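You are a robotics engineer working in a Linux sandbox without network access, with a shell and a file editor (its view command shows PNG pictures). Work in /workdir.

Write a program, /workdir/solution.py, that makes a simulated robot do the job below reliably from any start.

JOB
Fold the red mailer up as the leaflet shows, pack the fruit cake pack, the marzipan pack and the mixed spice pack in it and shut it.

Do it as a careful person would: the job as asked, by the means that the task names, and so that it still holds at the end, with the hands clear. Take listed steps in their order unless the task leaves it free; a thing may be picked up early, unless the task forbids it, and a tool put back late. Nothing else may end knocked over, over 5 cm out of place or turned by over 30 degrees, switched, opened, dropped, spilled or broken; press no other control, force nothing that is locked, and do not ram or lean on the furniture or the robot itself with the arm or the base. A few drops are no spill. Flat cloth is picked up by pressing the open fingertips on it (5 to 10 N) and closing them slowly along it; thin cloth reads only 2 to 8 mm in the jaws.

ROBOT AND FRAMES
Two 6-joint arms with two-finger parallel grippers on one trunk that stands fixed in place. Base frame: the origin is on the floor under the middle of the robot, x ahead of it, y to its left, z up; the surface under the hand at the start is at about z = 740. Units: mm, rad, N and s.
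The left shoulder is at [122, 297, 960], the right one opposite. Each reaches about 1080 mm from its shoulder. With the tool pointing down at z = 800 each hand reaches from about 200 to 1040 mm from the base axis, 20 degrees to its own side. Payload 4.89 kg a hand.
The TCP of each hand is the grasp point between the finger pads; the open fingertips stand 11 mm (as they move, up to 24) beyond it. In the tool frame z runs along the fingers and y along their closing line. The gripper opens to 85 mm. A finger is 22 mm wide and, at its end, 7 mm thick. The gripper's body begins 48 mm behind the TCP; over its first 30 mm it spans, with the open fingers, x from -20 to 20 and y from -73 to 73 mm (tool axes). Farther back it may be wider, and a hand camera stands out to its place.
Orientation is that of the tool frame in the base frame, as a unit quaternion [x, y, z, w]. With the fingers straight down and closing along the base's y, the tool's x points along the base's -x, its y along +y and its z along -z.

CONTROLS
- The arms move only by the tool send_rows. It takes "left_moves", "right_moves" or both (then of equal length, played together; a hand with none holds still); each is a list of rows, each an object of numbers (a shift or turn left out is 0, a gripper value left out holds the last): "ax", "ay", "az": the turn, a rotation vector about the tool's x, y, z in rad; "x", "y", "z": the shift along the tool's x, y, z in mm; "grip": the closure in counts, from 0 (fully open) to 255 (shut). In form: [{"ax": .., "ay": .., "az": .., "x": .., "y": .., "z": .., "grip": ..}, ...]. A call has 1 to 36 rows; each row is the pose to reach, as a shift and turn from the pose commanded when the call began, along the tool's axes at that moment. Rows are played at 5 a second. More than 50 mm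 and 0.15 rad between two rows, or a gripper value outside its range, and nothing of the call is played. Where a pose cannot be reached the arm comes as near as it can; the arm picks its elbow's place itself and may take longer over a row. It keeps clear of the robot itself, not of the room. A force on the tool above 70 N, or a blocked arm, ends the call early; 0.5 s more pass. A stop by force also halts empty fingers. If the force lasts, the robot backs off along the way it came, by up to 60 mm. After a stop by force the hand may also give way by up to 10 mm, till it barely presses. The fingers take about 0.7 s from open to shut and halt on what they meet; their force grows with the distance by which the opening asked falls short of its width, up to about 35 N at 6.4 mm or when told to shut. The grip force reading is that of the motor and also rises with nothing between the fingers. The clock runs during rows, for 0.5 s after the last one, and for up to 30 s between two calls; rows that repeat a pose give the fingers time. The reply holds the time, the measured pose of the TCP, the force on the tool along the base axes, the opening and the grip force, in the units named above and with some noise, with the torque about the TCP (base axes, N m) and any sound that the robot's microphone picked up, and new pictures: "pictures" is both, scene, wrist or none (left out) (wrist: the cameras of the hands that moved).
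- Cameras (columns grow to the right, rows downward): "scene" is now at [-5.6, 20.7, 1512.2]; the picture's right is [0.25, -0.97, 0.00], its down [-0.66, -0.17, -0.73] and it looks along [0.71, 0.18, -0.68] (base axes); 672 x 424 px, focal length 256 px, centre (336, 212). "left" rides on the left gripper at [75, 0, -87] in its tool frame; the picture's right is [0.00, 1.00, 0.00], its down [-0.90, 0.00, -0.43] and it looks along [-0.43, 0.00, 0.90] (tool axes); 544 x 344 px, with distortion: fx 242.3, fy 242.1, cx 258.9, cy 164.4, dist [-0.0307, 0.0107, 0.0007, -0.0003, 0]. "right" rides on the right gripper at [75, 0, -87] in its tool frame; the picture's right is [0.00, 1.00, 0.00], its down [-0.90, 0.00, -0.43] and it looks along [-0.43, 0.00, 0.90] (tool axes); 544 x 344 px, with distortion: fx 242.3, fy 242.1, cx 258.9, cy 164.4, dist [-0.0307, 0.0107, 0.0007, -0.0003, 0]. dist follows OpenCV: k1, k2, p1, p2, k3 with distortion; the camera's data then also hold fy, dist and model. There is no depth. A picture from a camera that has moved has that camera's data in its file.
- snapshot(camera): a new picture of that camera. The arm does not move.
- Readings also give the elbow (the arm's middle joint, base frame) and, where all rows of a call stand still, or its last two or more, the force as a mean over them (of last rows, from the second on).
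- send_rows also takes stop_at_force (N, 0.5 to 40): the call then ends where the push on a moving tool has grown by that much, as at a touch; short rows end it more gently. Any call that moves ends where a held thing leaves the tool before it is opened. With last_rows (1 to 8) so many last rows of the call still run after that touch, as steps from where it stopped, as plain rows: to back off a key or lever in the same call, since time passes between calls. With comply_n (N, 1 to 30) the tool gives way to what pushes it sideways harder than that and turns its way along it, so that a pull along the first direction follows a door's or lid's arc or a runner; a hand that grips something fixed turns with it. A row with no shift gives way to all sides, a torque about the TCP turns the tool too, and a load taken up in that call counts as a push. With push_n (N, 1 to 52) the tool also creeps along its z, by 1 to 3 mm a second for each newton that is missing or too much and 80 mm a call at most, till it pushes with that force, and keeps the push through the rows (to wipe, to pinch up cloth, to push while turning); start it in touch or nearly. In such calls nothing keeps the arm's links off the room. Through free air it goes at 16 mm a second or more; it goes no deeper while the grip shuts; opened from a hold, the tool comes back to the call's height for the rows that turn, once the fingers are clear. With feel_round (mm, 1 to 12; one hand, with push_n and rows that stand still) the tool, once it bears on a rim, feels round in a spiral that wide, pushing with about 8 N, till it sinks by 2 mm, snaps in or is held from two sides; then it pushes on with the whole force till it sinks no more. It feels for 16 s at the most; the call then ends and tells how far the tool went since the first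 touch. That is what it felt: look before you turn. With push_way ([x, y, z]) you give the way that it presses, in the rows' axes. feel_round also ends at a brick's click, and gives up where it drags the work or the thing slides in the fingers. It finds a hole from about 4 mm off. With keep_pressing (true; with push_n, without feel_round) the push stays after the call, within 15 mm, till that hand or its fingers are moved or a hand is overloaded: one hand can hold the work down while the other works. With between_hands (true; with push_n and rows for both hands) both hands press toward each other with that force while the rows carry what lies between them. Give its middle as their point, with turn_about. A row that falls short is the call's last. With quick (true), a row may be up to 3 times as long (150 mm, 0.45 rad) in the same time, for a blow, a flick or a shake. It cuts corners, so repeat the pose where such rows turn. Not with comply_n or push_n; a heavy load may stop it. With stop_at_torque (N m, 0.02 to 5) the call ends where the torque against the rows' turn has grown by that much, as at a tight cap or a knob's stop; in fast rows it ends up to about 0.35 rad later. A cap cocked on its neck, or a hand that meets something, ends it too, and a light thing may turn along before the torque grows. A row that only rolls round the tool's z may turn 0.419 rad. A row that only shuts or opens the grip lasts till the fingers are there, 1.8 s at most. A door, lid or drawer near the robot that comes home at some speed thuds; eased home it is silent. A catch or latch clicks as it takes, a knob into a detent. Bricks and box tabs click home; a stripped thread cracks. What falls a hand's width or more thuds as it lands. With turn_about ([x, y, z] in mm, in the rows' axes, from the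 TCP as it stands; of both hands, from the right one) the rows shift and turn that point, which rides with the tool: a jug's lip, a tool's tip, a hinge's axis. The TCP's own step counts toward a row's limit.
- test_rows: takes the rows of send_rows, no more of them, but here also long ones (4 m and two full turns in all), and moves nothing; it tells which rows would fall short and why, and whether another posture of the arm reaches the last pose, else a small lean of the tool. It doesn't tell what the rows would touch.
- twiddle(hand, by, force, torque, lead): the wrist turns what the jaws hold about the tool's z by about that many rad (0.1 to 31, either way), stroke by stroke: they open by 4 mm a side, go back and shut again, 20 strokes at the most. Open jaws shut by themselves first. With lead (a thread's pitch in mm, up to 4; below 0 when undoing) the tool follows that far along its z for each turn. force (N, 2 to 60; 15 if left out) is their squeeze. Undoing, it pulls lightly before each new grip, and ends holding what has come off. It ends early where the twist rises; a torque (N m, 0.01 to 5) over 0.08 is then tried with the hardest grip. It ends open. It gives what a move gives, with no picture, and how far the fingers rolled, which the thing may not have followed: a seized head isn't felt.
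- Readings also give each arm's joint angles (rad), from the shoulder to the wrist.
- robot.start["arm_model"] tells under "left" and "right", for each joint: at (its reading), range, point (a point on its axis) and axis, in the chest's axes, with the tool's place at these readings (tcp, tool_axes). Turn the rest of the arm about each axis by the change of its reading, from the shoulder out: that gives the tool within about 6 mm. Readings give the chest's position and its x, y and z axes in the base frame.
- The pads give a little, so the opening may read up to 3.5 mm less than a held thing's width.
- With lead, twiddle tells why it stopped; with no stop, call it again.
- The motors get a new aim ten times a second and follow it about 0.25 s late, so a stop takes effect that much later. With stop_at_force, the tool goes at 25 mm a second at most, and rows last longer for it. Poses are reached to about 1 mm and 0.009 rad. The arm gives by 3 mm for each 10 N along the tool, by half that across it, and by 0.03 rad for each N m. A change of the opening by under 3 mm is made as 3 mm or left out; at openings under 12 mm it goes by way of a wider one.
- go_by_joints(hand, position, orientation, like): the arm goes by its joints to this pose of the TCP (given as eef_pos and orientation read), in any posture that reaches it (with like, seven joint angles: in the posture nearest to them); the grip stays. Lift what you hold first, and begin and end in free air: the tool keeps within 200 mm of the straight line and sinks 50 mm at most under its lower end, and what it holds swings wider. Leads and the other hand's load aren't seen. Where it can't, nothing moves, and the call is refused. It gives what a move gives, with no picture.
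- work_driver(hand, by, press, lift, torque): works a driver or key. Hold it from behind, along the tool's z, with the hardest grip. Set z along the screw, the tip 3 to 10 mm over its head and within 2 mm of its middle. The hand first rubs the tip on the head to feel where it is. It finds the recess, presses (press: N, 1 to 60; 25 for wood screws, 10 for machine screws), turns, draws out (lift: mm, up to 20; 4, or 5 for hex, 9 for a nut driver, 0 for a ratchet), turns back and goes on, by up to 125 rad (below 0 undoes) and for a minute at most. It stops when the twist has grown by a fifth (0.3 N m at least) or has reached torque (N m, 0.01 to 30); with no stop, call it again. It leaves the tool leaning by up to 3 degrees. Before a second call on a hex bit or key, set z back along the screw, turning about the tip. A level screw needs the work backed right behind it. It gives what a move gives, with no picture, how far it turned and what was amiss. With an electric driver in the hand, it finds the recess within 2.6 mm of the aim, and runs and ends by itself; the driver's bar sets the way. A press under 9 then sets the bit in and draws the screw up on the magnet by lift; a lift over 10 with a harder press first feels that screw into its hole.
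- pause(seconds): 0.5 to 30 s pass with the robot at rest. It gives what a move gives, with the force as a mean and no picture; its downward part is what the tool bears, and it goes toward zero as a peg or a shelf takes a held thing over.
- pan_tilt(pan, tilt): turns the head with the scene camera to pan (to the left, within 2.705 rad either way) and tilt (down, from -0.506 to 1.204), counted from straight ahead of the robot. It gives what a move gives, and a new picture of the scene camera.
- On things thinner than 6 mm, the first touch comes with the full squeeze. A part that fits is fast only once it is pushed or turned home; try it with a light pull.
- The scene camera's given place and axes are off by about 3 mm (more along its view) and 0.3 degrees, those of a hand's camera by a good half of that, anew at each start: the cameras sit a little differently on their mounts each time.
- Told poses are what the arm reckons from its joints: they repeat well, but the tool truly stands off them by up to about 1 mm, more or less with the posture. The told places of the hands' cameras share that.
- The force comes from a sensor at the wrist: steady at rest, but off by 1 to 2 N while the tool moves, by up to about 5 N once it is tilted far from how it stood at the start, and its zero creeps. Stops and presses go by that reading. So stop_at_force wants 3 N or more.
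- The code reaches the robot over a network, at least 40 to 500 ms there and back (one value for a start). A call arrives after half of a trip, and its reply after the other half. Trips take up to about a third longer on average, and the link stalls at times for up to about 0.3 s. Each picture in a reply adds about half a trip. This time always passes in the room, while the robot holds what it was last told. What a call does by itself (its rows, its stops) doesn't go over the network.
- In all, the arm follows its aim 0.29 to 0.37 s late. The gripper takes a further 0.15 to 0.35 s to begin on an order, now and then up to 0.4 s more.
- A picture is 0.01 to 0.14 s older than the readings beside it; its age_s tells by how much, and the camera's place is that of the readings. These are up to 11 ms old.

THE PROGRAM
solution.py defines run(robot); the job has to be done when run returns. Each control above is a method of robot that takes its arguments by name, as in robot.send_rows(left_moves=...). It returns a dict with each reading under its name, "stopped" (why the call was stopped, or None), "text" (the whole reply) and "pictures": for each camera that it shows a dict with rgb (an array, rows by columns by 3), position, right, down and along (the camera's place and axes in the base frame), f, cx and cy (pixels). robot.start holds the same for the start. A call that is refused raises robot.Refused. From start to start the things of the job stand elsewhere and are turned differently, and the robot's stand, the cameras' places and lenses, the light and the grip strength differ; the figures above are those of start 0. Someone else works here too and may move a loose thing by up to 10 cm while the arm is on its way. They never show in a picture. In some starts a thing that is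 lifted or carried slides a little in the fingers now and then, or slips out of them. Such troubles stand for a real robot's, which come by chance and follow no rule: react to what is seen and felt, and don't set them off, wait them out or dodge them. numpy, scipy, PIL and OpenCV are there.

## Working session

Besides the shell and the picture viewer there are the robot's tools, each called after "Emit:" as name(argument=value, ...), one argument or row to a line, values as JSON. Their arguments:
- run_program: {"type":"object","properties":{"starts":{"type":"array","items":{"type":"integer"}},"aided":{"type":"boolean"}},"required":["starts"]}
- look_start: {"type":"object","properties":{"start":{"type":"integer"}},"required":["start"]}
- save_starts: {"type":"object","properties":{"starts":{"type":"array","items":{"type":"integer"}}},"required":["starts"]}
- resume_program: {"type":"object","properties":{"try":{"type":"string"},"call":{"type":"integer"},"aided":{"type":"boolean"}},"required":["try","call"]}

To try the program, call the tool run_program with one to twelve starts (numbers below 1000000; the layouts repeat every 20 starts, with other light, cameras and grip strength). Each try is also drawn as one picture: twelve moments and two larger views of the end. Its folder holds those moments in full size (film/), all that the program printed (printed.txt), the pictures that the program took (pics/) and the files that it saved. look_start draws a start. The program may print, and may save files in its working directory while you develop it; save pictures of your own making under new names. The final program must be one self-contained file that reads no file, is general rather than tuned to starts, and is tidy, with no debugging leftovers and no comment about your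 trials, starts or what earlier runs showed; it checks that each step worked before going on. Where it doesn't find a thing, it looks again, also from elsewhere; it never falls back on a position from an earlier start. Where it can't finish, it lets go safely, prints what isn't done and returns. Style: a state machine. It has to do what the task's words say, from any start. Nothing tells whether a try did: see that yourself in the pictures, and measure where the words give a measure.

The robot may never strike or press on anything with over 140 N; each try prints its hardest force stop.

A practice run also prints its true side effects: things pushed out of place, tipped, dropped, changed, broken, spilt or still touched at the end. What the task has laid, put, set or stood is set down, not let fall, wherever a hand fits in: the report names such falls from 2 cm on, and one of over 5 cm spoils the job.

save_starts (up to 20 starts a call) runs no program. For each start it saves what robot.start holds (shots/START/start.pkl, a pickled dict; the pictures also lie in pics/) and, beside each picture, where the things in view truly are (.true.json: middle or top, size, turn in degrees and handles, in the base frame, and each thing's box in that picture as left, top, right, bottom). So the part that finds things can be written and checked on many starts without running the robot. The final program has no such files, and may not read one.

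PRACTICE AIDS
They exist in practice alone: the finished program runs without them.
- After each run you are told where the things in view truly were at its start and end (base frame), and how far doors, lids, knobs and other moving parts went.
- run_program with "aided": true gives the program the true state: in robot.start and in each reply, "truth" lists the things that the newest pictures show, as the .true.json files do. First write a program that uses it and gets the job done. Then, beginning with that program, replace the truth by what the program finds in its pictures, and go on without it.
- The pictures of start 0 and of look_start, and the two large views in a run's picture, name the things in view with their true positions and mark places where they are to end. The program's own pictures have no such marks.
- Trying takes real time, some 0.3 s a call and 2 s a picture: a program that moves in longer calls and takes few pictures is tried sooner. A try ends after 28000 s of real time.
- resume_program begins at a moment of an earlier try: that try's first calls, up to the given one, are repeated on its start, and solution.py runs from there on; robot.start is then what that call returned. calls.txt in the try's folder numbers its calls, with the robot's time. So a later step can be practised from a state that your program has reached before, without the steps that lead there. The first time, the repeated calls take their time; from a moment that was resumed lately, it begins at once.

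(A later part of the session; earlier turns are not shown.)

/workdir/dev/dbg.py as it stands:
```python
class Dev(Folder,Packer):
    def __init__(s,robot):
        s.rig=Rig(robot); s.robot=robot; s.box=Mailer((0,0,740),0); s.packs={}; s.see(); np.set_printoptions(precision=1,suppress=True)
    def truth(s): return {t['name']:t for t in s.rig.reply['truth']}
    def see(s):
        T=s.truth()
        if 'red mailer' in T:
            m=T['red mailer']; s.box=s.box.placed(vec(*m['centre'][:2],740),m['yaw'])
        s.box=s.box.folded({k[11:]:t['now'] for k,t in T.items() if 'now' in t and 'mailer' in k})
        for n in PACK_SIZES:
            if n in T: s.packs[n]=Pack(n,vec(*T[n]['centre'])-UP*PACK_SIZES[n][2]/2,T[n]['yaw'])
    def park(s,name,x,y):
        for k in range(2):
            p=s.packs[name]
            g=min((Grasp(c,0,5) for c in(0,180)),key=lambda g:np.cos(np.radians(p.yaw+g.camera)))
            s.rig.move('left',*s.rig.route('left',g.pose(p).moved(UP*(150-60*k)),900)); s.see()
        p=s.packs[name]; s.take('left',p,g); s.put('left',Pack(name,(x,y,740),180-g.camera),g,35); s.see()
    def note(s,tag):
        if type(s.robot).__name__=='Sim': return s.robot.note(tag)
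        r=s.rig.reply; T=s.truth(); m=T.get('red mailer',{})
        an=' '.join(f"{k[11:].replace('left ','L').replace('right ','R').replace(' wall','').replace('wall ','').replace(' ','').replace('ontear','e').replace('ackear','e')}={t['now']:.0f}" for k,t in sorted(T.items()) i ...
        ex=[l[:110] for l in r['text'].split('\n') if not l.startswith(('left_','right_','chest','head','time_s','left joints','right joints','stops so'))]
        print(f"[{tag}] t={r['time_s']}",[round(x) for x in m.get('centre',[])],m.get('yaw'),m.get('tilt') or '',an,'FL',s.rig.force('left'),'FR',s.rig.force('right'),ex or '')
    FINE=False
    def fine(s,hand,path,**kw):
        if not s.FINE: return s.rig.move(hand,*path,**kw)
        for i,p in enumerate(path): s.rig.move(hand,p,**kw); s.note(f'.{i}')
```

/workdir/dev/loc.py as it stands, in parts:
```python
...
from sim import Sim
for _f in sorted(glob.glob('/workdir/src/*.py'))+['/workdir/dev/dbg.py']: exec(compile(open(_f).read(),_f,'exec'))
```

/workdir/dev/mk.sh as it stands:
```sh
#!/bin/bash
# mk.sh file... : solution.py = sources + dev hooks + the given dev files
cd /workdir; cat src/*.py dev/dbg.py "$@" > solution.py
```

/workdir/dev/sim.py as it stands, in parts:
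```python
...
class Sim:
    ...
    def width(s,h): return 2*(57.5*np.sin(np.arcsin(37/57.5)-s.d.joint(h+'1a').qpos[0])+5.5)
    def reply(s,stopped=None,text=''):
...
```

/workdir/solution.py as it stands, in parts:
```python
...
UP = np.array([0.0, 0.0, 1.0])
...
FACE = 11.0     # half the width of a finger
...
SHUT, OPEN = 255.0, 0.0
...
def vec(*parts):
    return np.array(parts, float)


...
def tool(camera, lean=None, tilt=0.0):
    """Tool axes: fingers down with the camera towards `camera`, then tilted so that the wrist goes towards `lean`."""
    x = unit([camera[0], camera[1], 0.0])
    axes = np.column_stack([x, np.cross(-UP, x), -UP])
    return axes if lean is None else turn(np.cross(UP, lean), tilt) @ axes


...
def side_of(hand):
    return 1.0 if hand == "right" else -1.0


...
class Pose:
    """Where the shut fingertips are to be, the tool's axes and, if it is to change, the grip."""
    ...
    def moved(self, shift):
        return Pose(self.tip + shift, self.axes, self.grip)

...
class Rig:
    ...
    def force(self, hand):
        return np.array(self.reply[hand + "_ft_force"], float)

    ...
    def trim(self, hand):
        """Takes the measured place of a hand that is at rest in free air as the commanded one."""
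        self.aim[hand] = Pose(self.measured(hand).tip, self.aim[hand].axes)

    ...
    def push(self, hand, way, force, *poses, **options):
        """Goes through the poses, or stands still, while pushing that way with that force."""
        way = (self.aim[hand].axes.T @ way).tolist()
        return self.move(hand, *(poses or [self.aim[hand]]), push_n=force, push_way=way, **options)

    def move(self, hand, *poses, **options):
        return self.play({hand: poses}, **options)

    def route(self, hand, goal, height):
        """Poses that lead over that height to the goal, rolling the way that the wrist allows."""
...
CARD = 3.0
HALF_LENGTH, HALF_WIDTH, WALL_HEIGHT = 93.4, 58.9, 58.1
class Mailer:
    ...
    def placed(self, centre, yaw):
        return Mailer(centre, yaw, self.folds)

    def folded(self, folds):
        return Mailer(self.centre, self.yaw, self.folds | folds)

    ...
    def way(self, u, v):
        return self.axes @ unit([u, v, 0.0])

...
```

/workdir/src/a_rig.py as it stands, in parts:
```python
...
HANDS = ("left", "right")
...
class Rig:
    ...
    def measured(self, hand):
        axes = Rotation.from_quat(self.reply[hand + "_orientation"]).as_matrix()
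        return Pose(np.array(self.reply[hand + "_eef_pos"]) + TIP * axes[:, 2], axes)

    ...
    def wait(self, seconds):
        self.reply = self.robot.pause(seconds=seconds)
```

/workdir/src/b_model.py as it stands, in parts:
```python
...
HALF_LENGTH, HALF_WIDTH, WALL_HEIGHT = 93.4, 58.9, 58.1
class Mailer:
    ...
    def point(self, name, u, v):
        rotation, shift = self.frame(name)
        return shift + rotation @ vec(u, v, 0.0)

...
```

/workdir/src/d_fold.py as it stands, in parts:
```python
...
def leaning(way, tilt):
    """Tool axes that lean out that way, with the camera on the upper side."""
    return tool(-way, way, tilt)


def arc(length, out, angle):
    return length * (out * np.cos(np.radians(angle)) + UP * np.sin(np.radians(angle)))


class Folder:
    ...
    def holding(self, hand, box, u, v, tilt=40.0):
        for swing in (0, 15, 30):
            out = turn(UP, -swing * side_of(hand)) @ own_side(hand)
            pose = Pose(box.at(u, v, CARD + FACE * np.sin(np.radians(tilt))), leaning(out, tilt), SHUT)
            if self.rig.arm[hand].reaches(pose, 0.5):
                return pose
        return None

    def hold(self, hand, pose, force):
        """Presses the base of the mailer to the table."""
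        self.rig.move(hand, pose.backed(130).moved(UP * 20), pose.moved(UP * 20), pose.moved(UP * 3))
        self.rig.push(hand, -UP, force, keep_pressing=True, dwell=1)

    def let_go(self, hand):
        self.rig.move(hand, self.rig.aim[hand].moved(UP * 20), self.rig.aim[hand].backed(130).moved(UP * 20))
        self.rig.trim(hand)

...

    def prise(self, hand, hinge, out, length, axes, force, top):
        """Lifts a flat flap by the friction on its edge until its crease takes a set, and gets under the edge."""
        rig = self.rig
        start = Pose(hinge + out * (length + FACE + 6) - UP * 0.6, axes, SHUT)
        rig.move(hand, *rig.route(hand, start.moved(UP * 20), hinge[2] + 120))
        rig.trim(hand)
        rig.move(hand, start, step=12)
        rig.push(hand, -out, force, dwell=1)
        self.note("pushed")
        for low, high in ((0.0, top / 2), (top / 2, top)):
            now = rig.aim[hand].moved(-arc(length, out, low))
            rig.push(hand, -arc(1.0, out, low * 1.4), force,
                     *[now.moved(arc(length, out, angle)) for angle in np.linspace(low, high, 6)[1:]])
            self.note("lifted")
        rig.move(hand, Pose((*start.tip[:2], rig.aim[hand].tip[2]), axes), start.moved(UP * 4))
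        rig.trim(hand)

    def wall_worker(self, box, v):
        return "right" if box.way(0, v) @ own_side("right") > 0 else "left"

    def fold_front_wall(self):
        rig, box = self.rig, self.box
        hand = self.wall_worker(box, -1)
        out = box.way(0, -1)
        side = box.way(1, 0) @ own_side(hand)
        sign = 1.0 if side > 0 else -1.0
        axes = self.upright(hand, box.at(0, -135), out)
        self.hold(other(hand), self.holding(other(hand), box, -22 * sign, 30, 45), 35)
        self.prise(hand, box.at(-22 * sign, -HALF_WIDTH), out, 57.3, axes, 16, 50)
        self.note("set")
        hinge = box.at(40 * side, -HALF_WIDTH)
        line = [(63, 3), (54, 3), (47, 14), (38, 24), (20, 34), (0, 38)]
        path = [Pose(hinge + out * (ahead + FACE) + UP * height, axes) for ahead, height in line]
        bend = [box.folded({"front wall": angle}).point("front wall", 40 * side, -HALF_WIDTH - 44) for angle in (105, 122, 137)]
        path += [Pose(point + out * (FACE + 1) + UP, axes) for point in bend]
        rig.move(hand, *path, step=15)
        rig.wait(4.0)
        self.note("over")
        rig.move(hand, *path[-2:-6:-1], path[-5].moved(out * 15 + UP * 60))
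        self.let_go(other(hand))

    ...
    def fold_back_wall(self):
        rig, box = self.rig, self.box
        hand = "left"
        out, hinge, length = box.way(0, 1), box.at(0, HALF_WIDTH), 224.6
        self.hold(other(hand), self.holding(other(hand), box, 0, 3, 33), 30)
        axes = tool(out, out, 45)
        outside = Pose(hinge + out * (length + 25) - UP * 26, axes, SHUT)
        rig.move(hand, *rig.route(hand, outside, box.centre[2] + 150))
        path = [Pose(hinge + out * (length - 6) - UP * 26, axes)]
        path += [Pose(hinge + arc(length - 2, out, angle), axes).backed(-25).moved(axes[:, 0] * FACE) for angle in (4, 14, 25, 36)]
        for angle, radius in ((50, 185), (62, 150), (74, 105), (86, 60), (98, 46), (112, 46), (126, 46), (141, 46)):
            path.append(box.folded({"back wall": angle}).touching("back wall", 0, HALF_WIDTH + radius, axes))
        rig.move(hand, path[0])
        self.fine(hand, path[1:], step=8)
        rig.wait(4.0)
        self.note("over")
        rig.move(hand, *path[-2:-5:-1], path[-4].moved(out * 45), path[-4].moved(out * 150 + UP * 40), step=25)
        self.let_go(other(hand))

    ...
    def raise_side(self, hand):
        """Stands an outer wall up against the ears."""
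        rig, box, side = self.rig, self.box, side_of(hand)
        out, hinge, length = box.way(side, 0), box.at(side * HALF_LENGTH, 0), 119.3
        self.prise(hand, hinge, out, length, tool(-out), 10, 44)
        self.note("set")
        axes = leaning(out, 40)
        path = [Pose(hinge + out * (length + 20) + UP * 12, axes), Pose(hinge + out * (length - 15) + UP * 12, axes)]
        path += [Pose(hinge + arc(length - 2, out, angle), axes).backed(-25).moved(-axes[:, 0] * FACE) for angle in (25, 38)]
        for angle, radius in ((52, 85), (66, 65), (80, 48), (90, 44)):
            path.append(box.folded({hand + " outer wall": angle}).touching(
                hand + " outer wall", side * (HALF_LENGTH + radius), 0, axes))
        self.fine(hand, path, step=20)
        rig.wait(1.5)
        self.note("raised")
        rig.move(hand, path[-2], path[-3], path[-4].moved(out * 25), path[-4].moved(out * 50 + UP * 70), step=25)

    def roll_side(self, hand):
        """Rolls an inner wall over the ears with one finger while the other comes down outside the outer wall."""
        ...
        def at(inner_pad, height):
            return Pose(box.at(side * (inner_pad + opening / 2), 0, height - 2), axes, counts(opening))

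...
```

```bash
cd /workdir; python - <<'EOF'
s=open('src/d_fold.py').read()
a=s.index("    def prise("); b=s.index("    def wall_worker")
s=s[:a]+'''    def prise(self, hand, hinge, out, length, axes, force):
        """Lifts a flat flap by the friction on its edge until its crease takes a set, and comes down before the edge."""
        rig = self.rig
        start = Pose(hinge + out * (length + FACE + 6), axes, SHUT)
        rig.move(hand, *rig.route(hand, start.moved(UP * 15), hinge[2] + 120), start.moved(UP * 3))
        rig.push(hand, -UP, 5, dwell=3)
        self.note("table")
        start = rig.aim[hand].moved(UP * 0.6)
        rig.move(hand, start)
        rig.push(hand, -out, force, dwell=8)
        self.note("pushed")
        for low, high in ((0, 12), (12, 32), (32, 54)):
            now = rig.aim[hand].moved(-arc(length, out, low))
            rig.push(hand, -arc(1.0, out, low * 1.4), force,
                     *[now.moved(arc(length, out, angle)) for angle in np.linspace(low, high, 7)[1:]])
            self.note("lifted")
        rig.move(hand, Pose((*start.tip[:2], rig.aim[hand].tip[2]), axes), start.moved(UP * 4))
        rig.trim(hand)

'''+s[b:]
s=s.replace("out, 57.3, axes, 16, 50)","out, 57.3, axes, 16)")
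a=s.index("        out, hinge, length = box.way(side, 0), box.at(side * HALF_LENGTH, 0), 119.3"); b=s.index("        self.fine(hand, path, step=20)")
s=s[:a]+'''        out, hinge = box.way(side, 0), box.at(side * HALF_LENGTH, 0)
        self.prise(hand, hinge + out * WALL_HEIGHT, out, 61.2, tool(-out), 11)
        self.note("set")
        self.raise_side2(hand)

    def raise_side2(self, hand):
        rig, box, side = self.rig, self.box, side_of(hand)
        out, hinge = box.way(side, 0), box.at(side * HALF_LENGTH, 0)
        axes = leaning(out, 45)
        path = [Pose(hinge + out * ahead + UP * 9.5, axes) for ahead in (140, 110, 86)]
        for angle, radius in ((26, 76), (40, 72), (54, 68), (66, 60), (80, 50), (91, 45)):
            path.append(Pose(hinge + arc(radius, out, angle) + UP * CARD / 2 + out * CARD / 2 - axes[:, 0] * FACE, axes))
'''+s[b:]
s=s.replace("self.fine(hand, path, step=20)","rig.move(hand, path[0])\n        self.fine(hand, path[1:], step=8)")
open('src/d_fold.py','w').write(s)
EOF
cat > dev/e12.py <<'EOF'
def run(robot):
    j=Dev(robot); rig=j.rig
    j.box=j.box.placed(vec(691,160,740),-79).folded({'front wall':68,'back wall':62})
    j.FINE=True; j.raise_side2('left'); j.FINE=False; j.note('x'); j.let_go('right')
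    j.hold('left',j.holding('left',j.box,-25,0,35),25)
    j.raise_side('right'); j.note('x')
    j.FINE=True; j.roll_side('right'); j.note('x')
EOF
dev/mk.sh dev/e12.py; tail -1 runs/021_start9/calls.txt
python - <<'EOF'
s=open('/workdir/dev/dbg.py').read()
s=s.replace("""'FL',s.rig.force('left'),'FR',s.rig.force('right'),ex or '')""","""'F',s.rig.force('left').round().astype(int),s.rig.force('right').round().astype(int),ex or '')""")
s=s.replace("for k,t in sorted(T.items()) if abs(t.get('now',0))>1.5)","for k,t in sorted(T.items()) if abs(t.get('now',0)-s.last.get(k,0))>1.5 and 'now' in t and not s.last.update({k:t['now']}))")
s=s.replace("    FINE=False","    FINE=False; last={}")
s=s.replace("""print(f"[{tag}] t={r['time_s']}",[round(x) for x in m.get('centre',[])],m.get('yaw'),m.get('tilt') or '',an,""","""pl=f"{[round(x) for x in m.get('centre',[])]} {m.get('yaw')} {m.get('tilt') or ''}"; pl,s.pl=('' if pl==getattr(s,'pl','') else pl),pl
        print(f"[{tag}] {r['time_s']:.0f}",pl,an,""")
open('/workdir/dev/dbg.py','w').write(s)
EOF
dev/mk.sh dev/e12.py; python -m py_compile solution.py
```

```text
92 244.7 s send_rows
```

Emit:
resume_program(
  try="runs/021_start9",
  call=92,
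  aided=true,
)

```text
start 9: the program ran to its end; ended at 325 s after 43 calls; force stops 0; side effects: none; picture: runs/022_start9/film.png
truly, at the start (base frame, mm): red mailer middle [774.0, 333.0, 741.0], turned 180.0 degrees; fruit cake pack middle [796.0, 608.0, 755.0], turned 11.0 degrees; red mailer inside top [774.0, 329.0, 743.0], turned 180.0 degrees; marzipan pack middle [631.0, 66.0, 749.0], turned 81.0 degrees; mixed spice pack middle [733.0, 4.0, 750.0], turned 159.0 degrees; red mailer right front ear middle [658.0, 420.0, 741.0], turned to -0.0 degrees (shut 90.0, open 0.0); red mailer right inner wall middle [587.0, 333.0, 741.0], turned to -0.0 degrees (shut 90.0, open 0.0); red mailer right wall top middle [619.0, 333.0, 741.0], turned to -0.0 degrees (shut 90.0, open 0.0); red mailer right lid wing middle [669.0, 157.0, 741.0], turned to 0.0 degrees (shut 90.0, open 0.0); red mailer right outer wall middle [651.0, 333.0, 741.0], turned to -0.0 degrees (shut 90.0, open 0.0); red mailer tuck flap middle [772.0, 75.0, 741.0], turned to -0.0 degrees (shut 90.0, open 0.0); red mailer lid middle [773.0, 158.0, 741.0], turned to -0.0 degrees (shut 90.0, open 0.0); red mailer right back ear middle [657.0, 246.0, 741.0], turned to 0.0 degrees (shut 90.0, open 0.0); red mailer front wall middle [774.0, 420.0, 741.0], turned to 0.0 degrees (shut 90.0, open 0.0)
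truly, at the end (base frame, mm): red mailer middle [692.0, 170.0, 741.0], turned -79.0 degrees; fruit cake pack middle [796.0, 608.0, 755.0], turned 11.0 degrees; red mailer inside top [696.0, 170.0, 743.0], turned -79.0 degrees; marzipan pack middle [650.0, -189.0, 749.0], turned 0.0 degrees; red mailer right inner wall middle [715.0, 55.0, 822.0], turned to 53.4 degrees (shut 90.0, open 0.0); red mailer right wall top middle [717.0, 45.0, 793.0], turned to 4.6 degrees (shut 90.0, open 0.0); red mailer left inner wall middle [662.0, 316.0, 796.0], turned to -8.2 degrees (shut 90.0, open 0.0); red mailer right front ear middle [664.0, 73.0, 778.0], turned to 91.9 degrees (shut 90.0, open 0.0); red mailer right outer wall middle [713.0, 62.0, 766.0], turned to 56.4 degrees (shut 90.0, open 0.0); red mailer right back ear middle [758.0, 92.0, 778.0], turned to 90.7 degrees (shut 90.0, open 0.0); red mailer left front ear middle [628.0, 248.0, 778.0], turned to 91.2 degrees (shut 90.0, open 0.0); red mailer left back ear middle [723.0, 267.0, 778.0], turned to 92.2 degrees (shut 90.0, open 0.0); red mailer left wall top middle [662.0, 315.0, 764.0], turned to 75.1 degrees (shut 90.0, open 0.0); red mailer left outer wall middle [668.0, 288.0, 751.0], turned to 19.2 degrees (shut 90.0, open 0.0); red mailer right lid wing middle [842.0, 95.0, 829.0], turned to 0.9 degrees (shut 90.0, open 0.0); red mailer left lid wing middle [802.0, 297.0, 829.0], turned to 0.2 degrees (shut 90.0, open 0.0)
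truly, parts that move: red mailer right front ear turns from 90 (shut) to 0 (open) degrees: -0 at the start, -0 to 125.5 on the way, 91.9 at the end; red mailer right inner wall turns from 90 (shut) to 0 (open) degrees: -0 at the start, -0 to 91.6 on the way, 53.4 at the end; red mailer right wall top turns from 90 (shut) to 0 (open) degrees: -0 at the start, -0.5 to 16.7 on the way, 4.6 at the end; red mailer right lid wing turns from 90 (shut) to 0 (open) degrees: 0 at the start, 0 to 1 on the way, 0.9 at the end; red mailer right outer wall turns from 90 (shut) to 0 (open) degrees: -0 at the start, -0 to 101.5 on the way, 56.4 at the end; red mailer tuck flap turns from 90 (shut) to 0 (open) degrees: -0 at the start, -0 to -0 on the way, -0 at the end; red mailer lid turns from 90 (shut) to 0 (open) degrees: -0 at the start, -22.9 to -0 on the way, -22.9 at the end; red mailer right back ear turns from 90 (shut) to 0 (open) degrees: 0 at the start, 0 to 115.2 on the way, 90.7 at the end
[.0] 248 [691, 160, 741] -79.0  back=62 front=68 Lbe=92 Lfre=92 Ltop=24 lid=-23 Rbe=91 Rfre=92 F [-1  3  0] [-4  0 25] 
[.1] 249  Linner=5 Ltop=36 F [-1  4  0] [-4  0 25] 
[.2] 251  Louter=15 F [-2  4 -1] [-4 -1 25] 
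[.3] 252  Linner=6 Louter=26 Ltop=49 F [-1  6  0] [-3  0 25] 
[.4] 253  Linner=8 Louter=36 Ltop=63 F [-2  6  1] [-4  0 25] 
[.5] 254  Linner=5 Louter=43 Ltop=87 F [-3  8  4] [-3  0 25] 
[.6] 256 [692, 159, 741] -79.0  Linner=-10 Louter=45 Ltop=118 F [-7 24 24] [-2 -4 24] 
[.7] 257 [693, 156, 741] -79.0  Lbe=96 Lfre=95 Linner=-27 Louter=39 Ltop=137 F [-10  28  30] [-1 -5 23] 
[raised] 259   F [-10  28  30] [-1 -5 24] 
[x] 261 [694, 156, 741] -79.0  Lbe=92 Lfre=92 Linner=-8 Ltop=76 F [ 0  2 -1] [-2 -6 25] 
[table] 271 [693, 156, 741] -79.0  Louter=20 F [-4  1 25] [-1 -1  3] 
[pushed] 274 [694, 156, 741] -79.0   F [-3  2 25] [  2 -11   3] 
[lifted] 276  Rinner=4 Rtop=4 F [-4  3 26] [  3 -10   2] 
[lifted] 278  Rinner=18 Rtop=15 F [-4  2 25] [ 1 -8  4] 
[lifted] 280  Rinner=50 Rtop=12 F [-4  2 25] [ 0 -3  2] 
[set] 282  Rinner=21 Rtop=0 F [-5  4 26] [-1  0  0] 
[raised] 291  Rbe=104 Rfre=108 Router=96 F [-5  4 26] [ 0 -1  4] 
[x] 293  Rbe=91 Rfre=92 Router=50 F [-5  3 26] [-1  2  1] 
[.0] 300   F [-4  3 26] [0 0 1] 
[.1] 301  Router=61 F [-4  3 25] [0 0 0] 
[.2] 302  Rinner=23 Router=73 Rtop=2 F [-4  3 25] [ 0 -1  0] 
[.3] 303  Router=85 F [-4  3 25] [0 0 0] 
[.4] 304  Rbe=95 Rfre=96 Rinner=30 Router=92 Rtop=5 F [-4  3 25] [0 0 0] 
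[.5] 306  Rbe=106 Rfre=109 Rinner=39 Router=97 Rtop=10 F [-4  3 25] [ 0 -1  1] 
[.6] 307  Rbe=112 Rfre=120 Rinner=50 Router=100 Rtop=14 F [-3  3 25] [ 1 -1  4] 
[.7] 308  Rbe=114 Rfre=122 Rinner=67 Rtop=17 F [-4  3 25] [-1 -1  3] 
[.8] 309  front=66 Rfre=126 Rinner=75 Router=102 F [-3  3 25] [-2  2 12] 
[.9] 311  back=61 Rbe=106 Rfre=102 Rinner=86 Router=95 Rtop=9 F [-3  3 25] [ 1  1 11] 
[.10] 312  Rbe=108 Rfre=105 F [-3  3 25] [2 1 7] 
[rolled] 312   F [-3  3 25] [2 1 7] 
[closing] 315 [695, 154, 741] -79.0  Rbe=95 Rfre=92 Rinner=89 Router=85 Rtop=11 F [ 0  1 -1] [-1  1  5] ['stopped in row 4 (right hand): the held thing left the tool; the commanded pose is now the measured one']
[pinched] 316   F [ 0  1 -1] [0 3 8] 
[x] 324 [692, 170, 741] -79.0  Rbe=91 Rinner=53 Router=56 Rtop=5 F [ 0  2 -1] [-1  1  0]
```

```bash
cd /workdir; ls runs/022_start9/film; sed -n 93,140p runs/022_start9/calls.txt | tr '\n' ';'; cat dev/mont.py
```

```text
00_221s.png
01_233s.png
02_233s.png
03_247s.png
04_261s.png
05_276s.png
06_276s.png
07_291s.png
08_307s.png
09_323s.png
10_323s.png
11_325s.png
93 246.6 s send_rows;94 248.0 s send_rows;95 249.3 s send_rows;96 250.6 s send_rows;97 251.9 s send_rows;98 253.2 s send_rows;99 254.2 s send_rows;100 255.5 s send_rows;101 256.6 s send_rows;102 258.6 s pause;103 260.7 s send_rows;104 262.2 s send_rows;105 265.2 s send_rows;106 266.2 s send_rows;107 269.1 s send_rows;108 270.6 s send_rows;109 271.5 s send_rows;110 274.0 s send_rows;111 275.9 s send_rows;112 277.7 s send_rows;113 279.6 s send_rows;114 281.6 s send_rows;115 283.5 s send_rows;116 288.7 s send_rows;117 290.8 s pause;118 292.9 s send_rows;119 297.4 s send_rows;120 299.5 s send_rows;121 300.8 s send_rows;122 302.1 s send_rows;123 303.3 s send_rows;124 304.4 s send_rows;125 305.5 s send_rows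;126 306.6 s send_rows;127 307.7 s send_rows;128 308.8 s send_rows;129 310.6 s send_rows;130 311.6 s send_rows;131 313.1 s send_rows;132 314.9 s send_rows;133 316.5 s send_rows;134 323.1 s send_rows;135 324.5 s send_rows;import sys,numpy as np
from PIL import Image,ImageDraw
out,cols,scale=sys.argv[1],int(sys.argv[2]),float(sys.argv[3])
ims=[]
for f in sys.argv[4:]:
    im=Image.open(f).convert('RGB'); im=im.resize((int(im.width*scale),int(im.height*scale)),Image.LANCZOS)
    ImageDraw.Draw(im).text((3,3),'/'.join(f.split('/')[-1:]),fill=(0,255,255)); ims.append(im)
w=max(i.width for i in ims);h=max(i.height for i in ims);rows=(len(ims)+cols-1)//cols
M=Image.new('RGB',(w*cols,h*rows))
for k,im in enumerate(ims): M.paste(im,((k%cols)*w,(k//cols)*h))
M.save(out)
```

View /workdir/runs/022_start9/film.png

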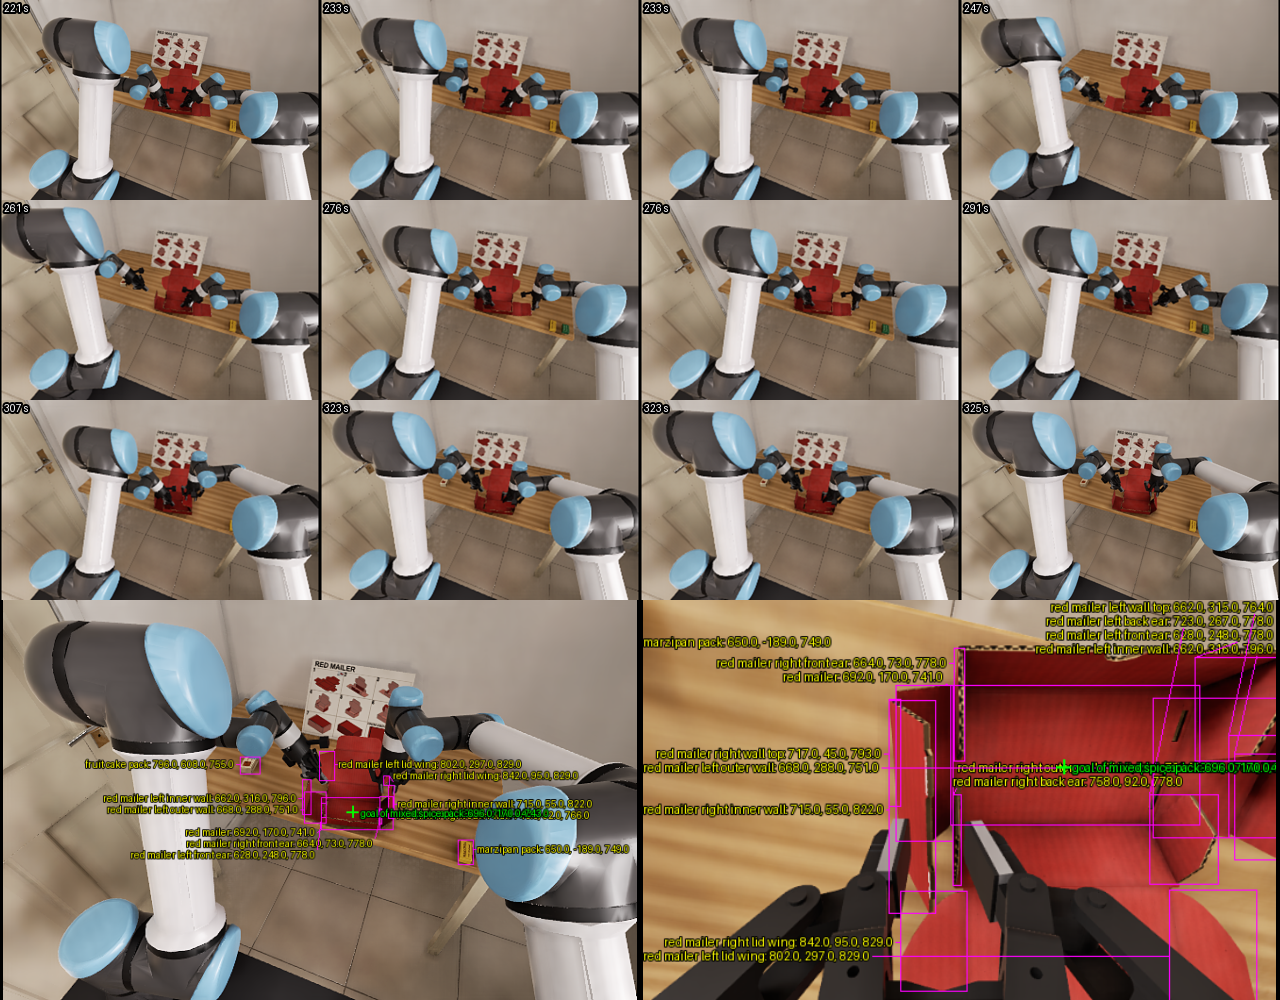

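```bash
cd /workdir; cat > dev/e13.py <<'EOF'
def run(robot):
    j=Dev(robot); rig=j.rig; j.note('x')
    for h in HANDS: print(h,j.box.axes.T@(rig.measured(h).tip-j.box.centre),rig.width(h),rig.measured(h).axes.round(2).tolist())
    for k,t in j.truth().items():
        if 'right' in k and 'wing' not in k: print(k,j.box.axes.T@(vec(*t['centre'])-j.box.centre),t.get('size'),t.get('now'))
    print(rig.reply['text'][:1500])
    robot.snapshot(camera='right'); robot.snapshot(camera='left')
EOF
dev/mk.sh dev/e13.py
```

```text
(no output)
```

Emit:
resume_program(
  try="runs/022_start9",
  call=130,
  aided=true,
)

```text
start 9: the program ran to its end; ended at 312 s after 2 calls; force stops 0; side effects: gift box is still touched; gift box right side is still touched; gift box right inner is still touched; picture: runs/023_start9/film.png
truly, at the start (base frame, mm): red mailer middle [774.0, 333.0, 741.0], turned 180.0 degrees; fruit cake pack middle [796.0, 608.0, 755.0], turned 11.0 degrees; red mailer inside top [774.0, 329.0, 743.0], turned 180.0 degrees; marzipan pack middle [631.0, 66.0, 749.0], turned 81.0 degrees; mixed spice pack middle [733.0, 4.0, 750.0], turned 159.0 degrees; red mailer right front ear middle [658.0, 420.0, 741.0], turned to -0.0 degrees (shut 90.0, open 0.0); red mailer right inner wall middle [587.0, 333.0, 741.0], turned to -0.0 degrees (shut 90.0, open 0.0); red mailer right wall top middle [619.0, 333.0, 741.0], turned to -0.0 degrees (shut 90.0, open 0.0); red mailer right lid wing middle [669.0, 157.0, 741.0], turned to 0.0 degrees (shut 90.0, open 0.0); red mailer right outer wall middle [651.0, 333.0, 741.0], turned to -0.0 degrees (shut 90.0, open 0.0); red mailer tuck flap middle [772.0, 75.0, 741.0], turned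 to -0.0 degrees (shut 90.0, open 0.0); red mailer lid middle [773.0, 158.0, 741.0], turned to -0.0 degrees (shut 90.0, open 0.0); red mailer right back ear middle [657.0, 246.0, 741.0], turned to 0.0 degrees (shut 90.0, open 0.0); red mailer front wall middle [774.0, 420.0, 741.0], turned to 0.0 degrees (shut 90.0, open 0.0)
truly, at the end (base frame, mm): red mailer middle [694.0, 156.0, 741.0], turned -79.0 degrees; red mailer inside top [698.0, 157.0, 743.0], turned -79.0 degrees; red mailer right outer wall middle [711.0, 68.0, 771.0], turned to 96.5 degrees (shut 90.0, open 0.0); red mailer right inner wall middle [705.0, 100.0, 800.0], turned to 85.3 degrees (shut 90.0, open 0.0); red mailer right wall top middle [710.0, 72.0, 803.0], turned to 9.9 degrees (shut 90.0, open 0.0); red mailer right front ear middle [663.0, 66.0, 777.0], turned to 105.5 degrees (shut 90.0, open 0.0); red mailer left front ear middle [632.0, 235.0, 778.0], turned to 91.4 degrees (shut 90.0, open 0.0); red mailer left back ear middle [726.0, 253.0, 778.0], turned to 92.4 degrees (shut 90.0, open 0.0); red mailer left outer wall middle [672.0, 275.0, 751.0], turned to 19.8 degrees (shut 90.0, open 0.0); red mailer front wall middle [625.0, 143.0, 768.0], turned to 65.6 degrees (shut 90.0, open 0.0); red mailer back wall middle [766.0, 170.0, 767.0], turned to 61.4 degrees (shut 90.0, open 0.0); red mailer left inner wall middle [666.0, 303.0, 796.0], turned to -8.2 degrees (shut 90.0, open 0.0); red mailer lid middle [824.0, 181.0, 828.0], turned to -22.9 degrees (shut 90.0, open 0.0); red mailer left lid wing middle [805.0, 283.0, 829.0], turned to 0.2 degrees (shut 90.0, open 0.0); red mailer tuck flap middle [887.0, 193.0, 880.0], turned to 0.8 degrees (shut 90.0, open 0.0)
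truly, parts that move: red mailer right front ear turns from 90 (shut) to 0 (open) degrees: -0 at the start, -0 to 125.5 on the way, 105.5 at the end; red mailer right inner wall turns from 90 (shut) to 0 (open) degrees: -0 at the start, -0 to 85.7 on the way, 85.3 at the end; red mailer right wall top turns from 90 (shut) to 0 (open) degrees: -0 at the start, -0.5 to 16.7 on the way, 9.9 at the end; red mailer right lid wing turns from 90 (shut) to 0 (open) degrees: 0 at the start, 0 to 1 on the way, 0.9 at the end; red mailer right outer wall turns from 90 (shut) to 0 (open) degrees: -0 at the start, -0 to 101.5 on the way, 96.5 at the end; red mailer tuck flap turns from 90 (shut) to 0 (open) degrees: -0 at the start, -0 to 0.8 on the way, 0.8 at the end; red mailer lid turns from 90 (shut) to 0 (open) degrees: -0 at the start, -22.9 to -0 on the way, -22.9 at the end; red mailer right back ear turns from 90 (shut) to 0 (open) degrees: 0 at the start, 0 to 115.2 on the way, 108 at the end
[x] 312 [694, 156, 741] -79.0  back=61 front=66 Lbe=92 Lfre=91 Linner=-8 Louter=20 Ltop=75 Rbe=108 Rfre=105 Rinner=85 Router=96 Rtop=10 F [-3  3 25] [2 1 7] 
left [-29.7  -1.4   9.1] 0.0 [[0.14, -0.98, 0.11], [-0.8, -0.18, -0.57], [0.58, -0.01, -0.81]]
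right [69.9 -1.6 17.1] 63.7 [[-0.98, -0.19, 0.0], [-0.19, 0.98, 0.0], [-0.0, -0.0, -1.0]]
red mailer right outer wall [89.6 -0.1 31. ] None 96.4
red mailer right inner wall [57.1  0.1 60. ] None 85.3
red mailer right wall top [85.5 -0.3 63. ] None 9.9
red mailer right front ear [ 82.4 -47.6  37. ] None 105.3
red mailer right back ear [82.1 50.3 38. ] None 108.0
time_s: 311.6
left_eef_pos: [684.3, 198.3, 768.2]
left_orientation: [0.731, -0.61, 0.238, 0.193]
left_ft_force: [-3.2, 2.7, 25.1]
left_still pressing with: 25
left_ft_torque: [-0.23, -0.01, 0.1]
left_gripper_width: 0.0
left_finger_force: 14.7
left_joint angles: [-0.086, 0.702, 0.0, 1.861, 2.637, 0.953, 1.691]
left_elbow: [333.9, 436.0, 1285.2]
right_eef_pos: [705.7, 87.1, 780.6]
right_orientation: [-0.096, 0.995, 0.0, 0.002]
right_ft_force: [1.8, 0.7, 7.4]
right_ft_torque: [-0.13, -0.1, -0.04]
right_gripper_width: 63.7
right_finger_force: 3.7
right_joint angles: [0.501, 0.995, 0.0, 1.023, 2.021, 1.571, 0.309]
right_elbow: [369.1, -242.1, 1191.2]
right joints allow a turn about the tool's z of: [2.618, -3.316]
chest position: [-0.7, -0.3, 959.9]
chest axes: [[1.0, 0.0, 0.0007], [0.0, 1.0, 0.0001], [-0.0007, -0.0001, 1.0]]
head pan, tilt: [0.351, 0.784]
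```

```bash
cd /workdir; ls runs/023_start9/pics; python dev/mont.py v1.png 2 1.1 runs/023_start9/pics/*right.png runs/023_start9/pics/*left.png
```

```text
169_right.json
169_right.png
170_left.json
170_left.png
```

View /workdir/v1.png

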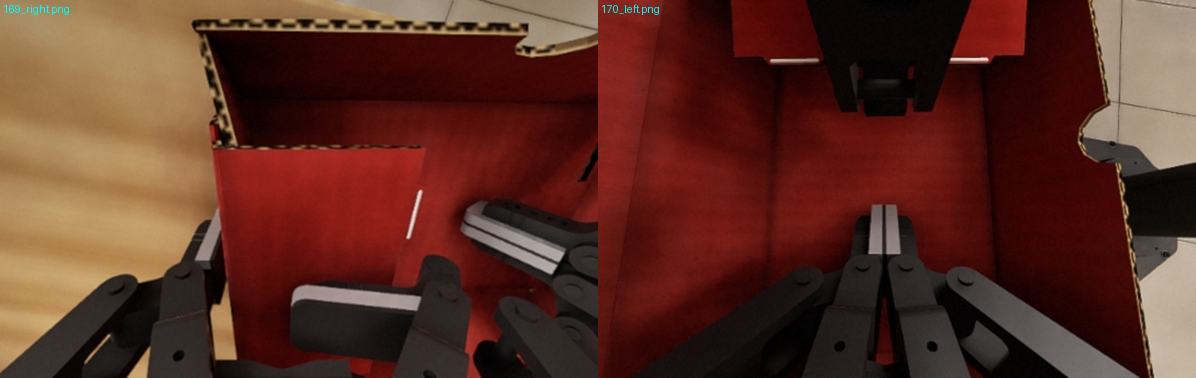

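```bash
cd /workdir
cat > dev/e13.py <<'EOF'
def run(robot):
    j=Dev(robot); rig=j.rig; j.note('x'); box=j.box; hand='left'
    axes=rig.aim[hand].axes; out=box.way(0,-1)
    u=(box.axes.T@(rig.aim[hand].tip-box.centre))[0]; print(u)
    def P(a): return Pose(box.folded({"front wall": a}).point("front wall", u, -HALF_WIDTH - 44) + out * (FACE + 1) + UP*(1+(a>140)*1), axes)
    def back(a0):
        rig.move(hand,*[P(a) for a in range(a0,60,-15)],step=15); j.note('released')
    def fore(a1,t):
        rig.move(hand,*[P(a) for a in list(range(75,a1,15))+[a1]],step=15); j.note('over'); rig.wait(t); j.note('held')
    rig.wait(20); j.note('held'); back(122)
    fore(137,4); back(122)
    fore(152,4); back(137)
    fore(166,4); back(152)
    rig.wait(10); j.note('later')
    robot.snapshot(camera='right')
EOF
dev/mk.sh dev/e13.py
```

```text
(no output)
```

Emit:
resume_program(
  try="runs/017_start9",
  call=32,
  aided=true,
)

```text
start 9: the program ran to its end; ended at 133 s after 13 calls; force stops 0; side effects: gift box is still touched; picture: runs/024_start9/film.png
truly, at the start (base frame, mm): red mailer middle [774.0, 333.0, 741.0], turned 180.0 degrees; fruit cake pack middle [796.0, 608.0, 755.0], turned 11.0 degrees; red mailer inside top [774.0, 329.0, 743.0], turned 180.0 degrees; marzipan pack middle [631.0, 66.0, 749.0], turned 81.0 degrees; mixed spice pack middle [733.0, 4.0, 750.0], turned 159.0 degrees; red mailer right front ear middle [658.0, 420.0, 741.0], turned to -0.0 degrees (shut 90.0, open 0.0); red mailer right inner wall middle [587.0, 333.0, 741.0], turned to -0.0 degrees (shut 90.0, open 0.0); red mailer right wall top middle [619.0, 333.0, 741.0], turned to -0.0 degrees (shut 90.0, open 0.0); red mailer right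 lid wing middle [669.0, 157.0, 741.0], turned to 0.0 degrees (shut 90.0, open 0.0); red mailer right outer wall middle [651.0, 333.0, 741.0], turned to -0.0 degrees (shut 90.0, open 0.0); red mailer tuck flap middle [772.0, 75.0, 741.0], turned to -0.0 degrees (shut 90.0, open 0.0); red mailer lid middle [773.0, 158.0, 741.0], turned to -0.0 degrees (shut 90.0, open 0.0); red mailer right back ear middle [657.0, 246.0, 741.0], turned to 0.0 degrees (shut 90.0, open 0.0); red mailer front wall middle [774.0, 420.0, 741.0], turned to 0.0 degrees (shut 90.0, open 0.0)
truly, at the end (base frame, mm): red mailer middle [775.0, 332.0, 741.0], turned 180.0 degrees; fruit cake pack middle [796.0, 608.0, 755.0], turned 11.0 degrees; red mailer inside top [775.0, 328.0, 743.0], turned 180.0 degrees; marzipan pack middle [650.0, -189.0, 749.0], turned 0.0 degrees; mixed spice pack middle [650.0, -259.0, 750.0], turned -180.0 degrees; red mailer front wall middle [775.0, 390.0, 770.0], turned to 93.9 degrees (shut 90.0, open 0.0); red mailer back wall middle [775.0, 244.0, 741.0], turned to 0.0 degrees (shut 90.0, open 0.0); red mailer right front ear middle [665.0, 406.0, 770.0], turned to -39.3 degrees (shut 90.0, open 0.0); red mailer left back ear middle [891.0, 245.0, 742.0], turned to 0.0 degrees (shut 90.0, open 0.0); red mailer left outer wall middle [897.0, 332.0, 742.0], turned to 0.0 degrees (shut 90.0, open 0.0); red mailer left front ear middle [885.0, 406.0, 770.0], turned to -39.3 degrees (shut 90.0, open 0.0); red mailer lid middle [774.0, 158.0, 742.0], turned to -0.0 degrees (shut 90.0, open 0.0); red mailer right back ear middle [659.0, 246.0, 742.0], turned to 0.0 degrees (shut 90.0, open 0.0); red mailer right outer wall middle [652.0, 333.0, 742.0], turned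 to 0.0 degrees (shut 90.0, open 0.0); red mailer left wall top middle [930.0, 332.0, 742.0], turned to -0.0 degrees (shut 90.0, open 0.0); red mailer left inner wall middle [962.0, 332.0, 742.0], turned to -0.0 degrees (shut 90.0, open 0.0)
truly, parts that move: red mailer right front ear turns from 90 (shut) to 0 (open) degrees: -0 at the start, -73.6 to -0 on the way, -39.3 at the end; red mailer right inner wall turns from 90 (shut) to 0 (open) degrees: -0 at the start, -0 to -0 on the way, -0 at the end; red mailer right wall top turns from 90 (shut) to 0 (open) degrees: -0 at the start, -0 to -0 on the way, -0 at the end; red mailer right lid wing turns from 90 (shut) to 0 (open) degrees: 0 at the start, 0 to 0 on the way, 0 at the end; red mailer right outer wall turns from 90 (shut) to 0 (open) degrees: -0 at the start, -0 to -0 on the way, 0 at the end; red mailer tuck flap turns from 90 (shut) to 0 (open) degrees: -0 at the start, -0 to -0 on the way, -0 at the end; red mailer lid turns from 90 (shut) to 0 (open) degrees: -0 at the start, -0 to -0 on the way, -0 at the end; red mailer right back ear turns from 90 (shut) to 0 (open) degrees: 0 at the start, 0 to 0 on the way, 0 at the end
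[x] 74 [774, 333, 741] 180.0  front=134 F [0 3 1] [-6 -1 33] 
8.000519847116726
[held] 95   F [0 3 1] [-5  0 34] 
[released] 97  front=80 F [0 0 0] [-5 -1 34] 
[over] 98  front=136 Lfre=-2 Rfre=-2 F [0 6 2] [-5 -1 34] 
[held] 103 [775, 333, 741] 180.0   F [0 5 3] [-5  0 34] 
[released] 105  front=81 F [0 0 0] [-5 -1 34] 
[over] 107  front=144 Lfre=-18 Rfre=-18 F [-2 12  9] [-4  0 34] 
[held] 112  front=147 Lfre=-28 Rfre=-28 F [-2 10  7] [-4 -1 34] 
[released] 113  front=86 Lfre=-12 Rfre=-12 F [0 0 0] [-4  0 33] 
[over] 116 [775, 332, 741] 180.0  front=152 Lfre=-44 Rfre=-44 F [-5 12 20] [-4 -1 34] 
[held] 120  front=160 Lfre=-74 Rfre=-74 F [-3  7 11] [-4  0 34] 
[released] 122  front=94 Lfre=-39 Rfre=-39 F [ 0 -1  0] [-4  0 35] 
[later] 133   F [ 0 -1  0] [-4  0 35]
```

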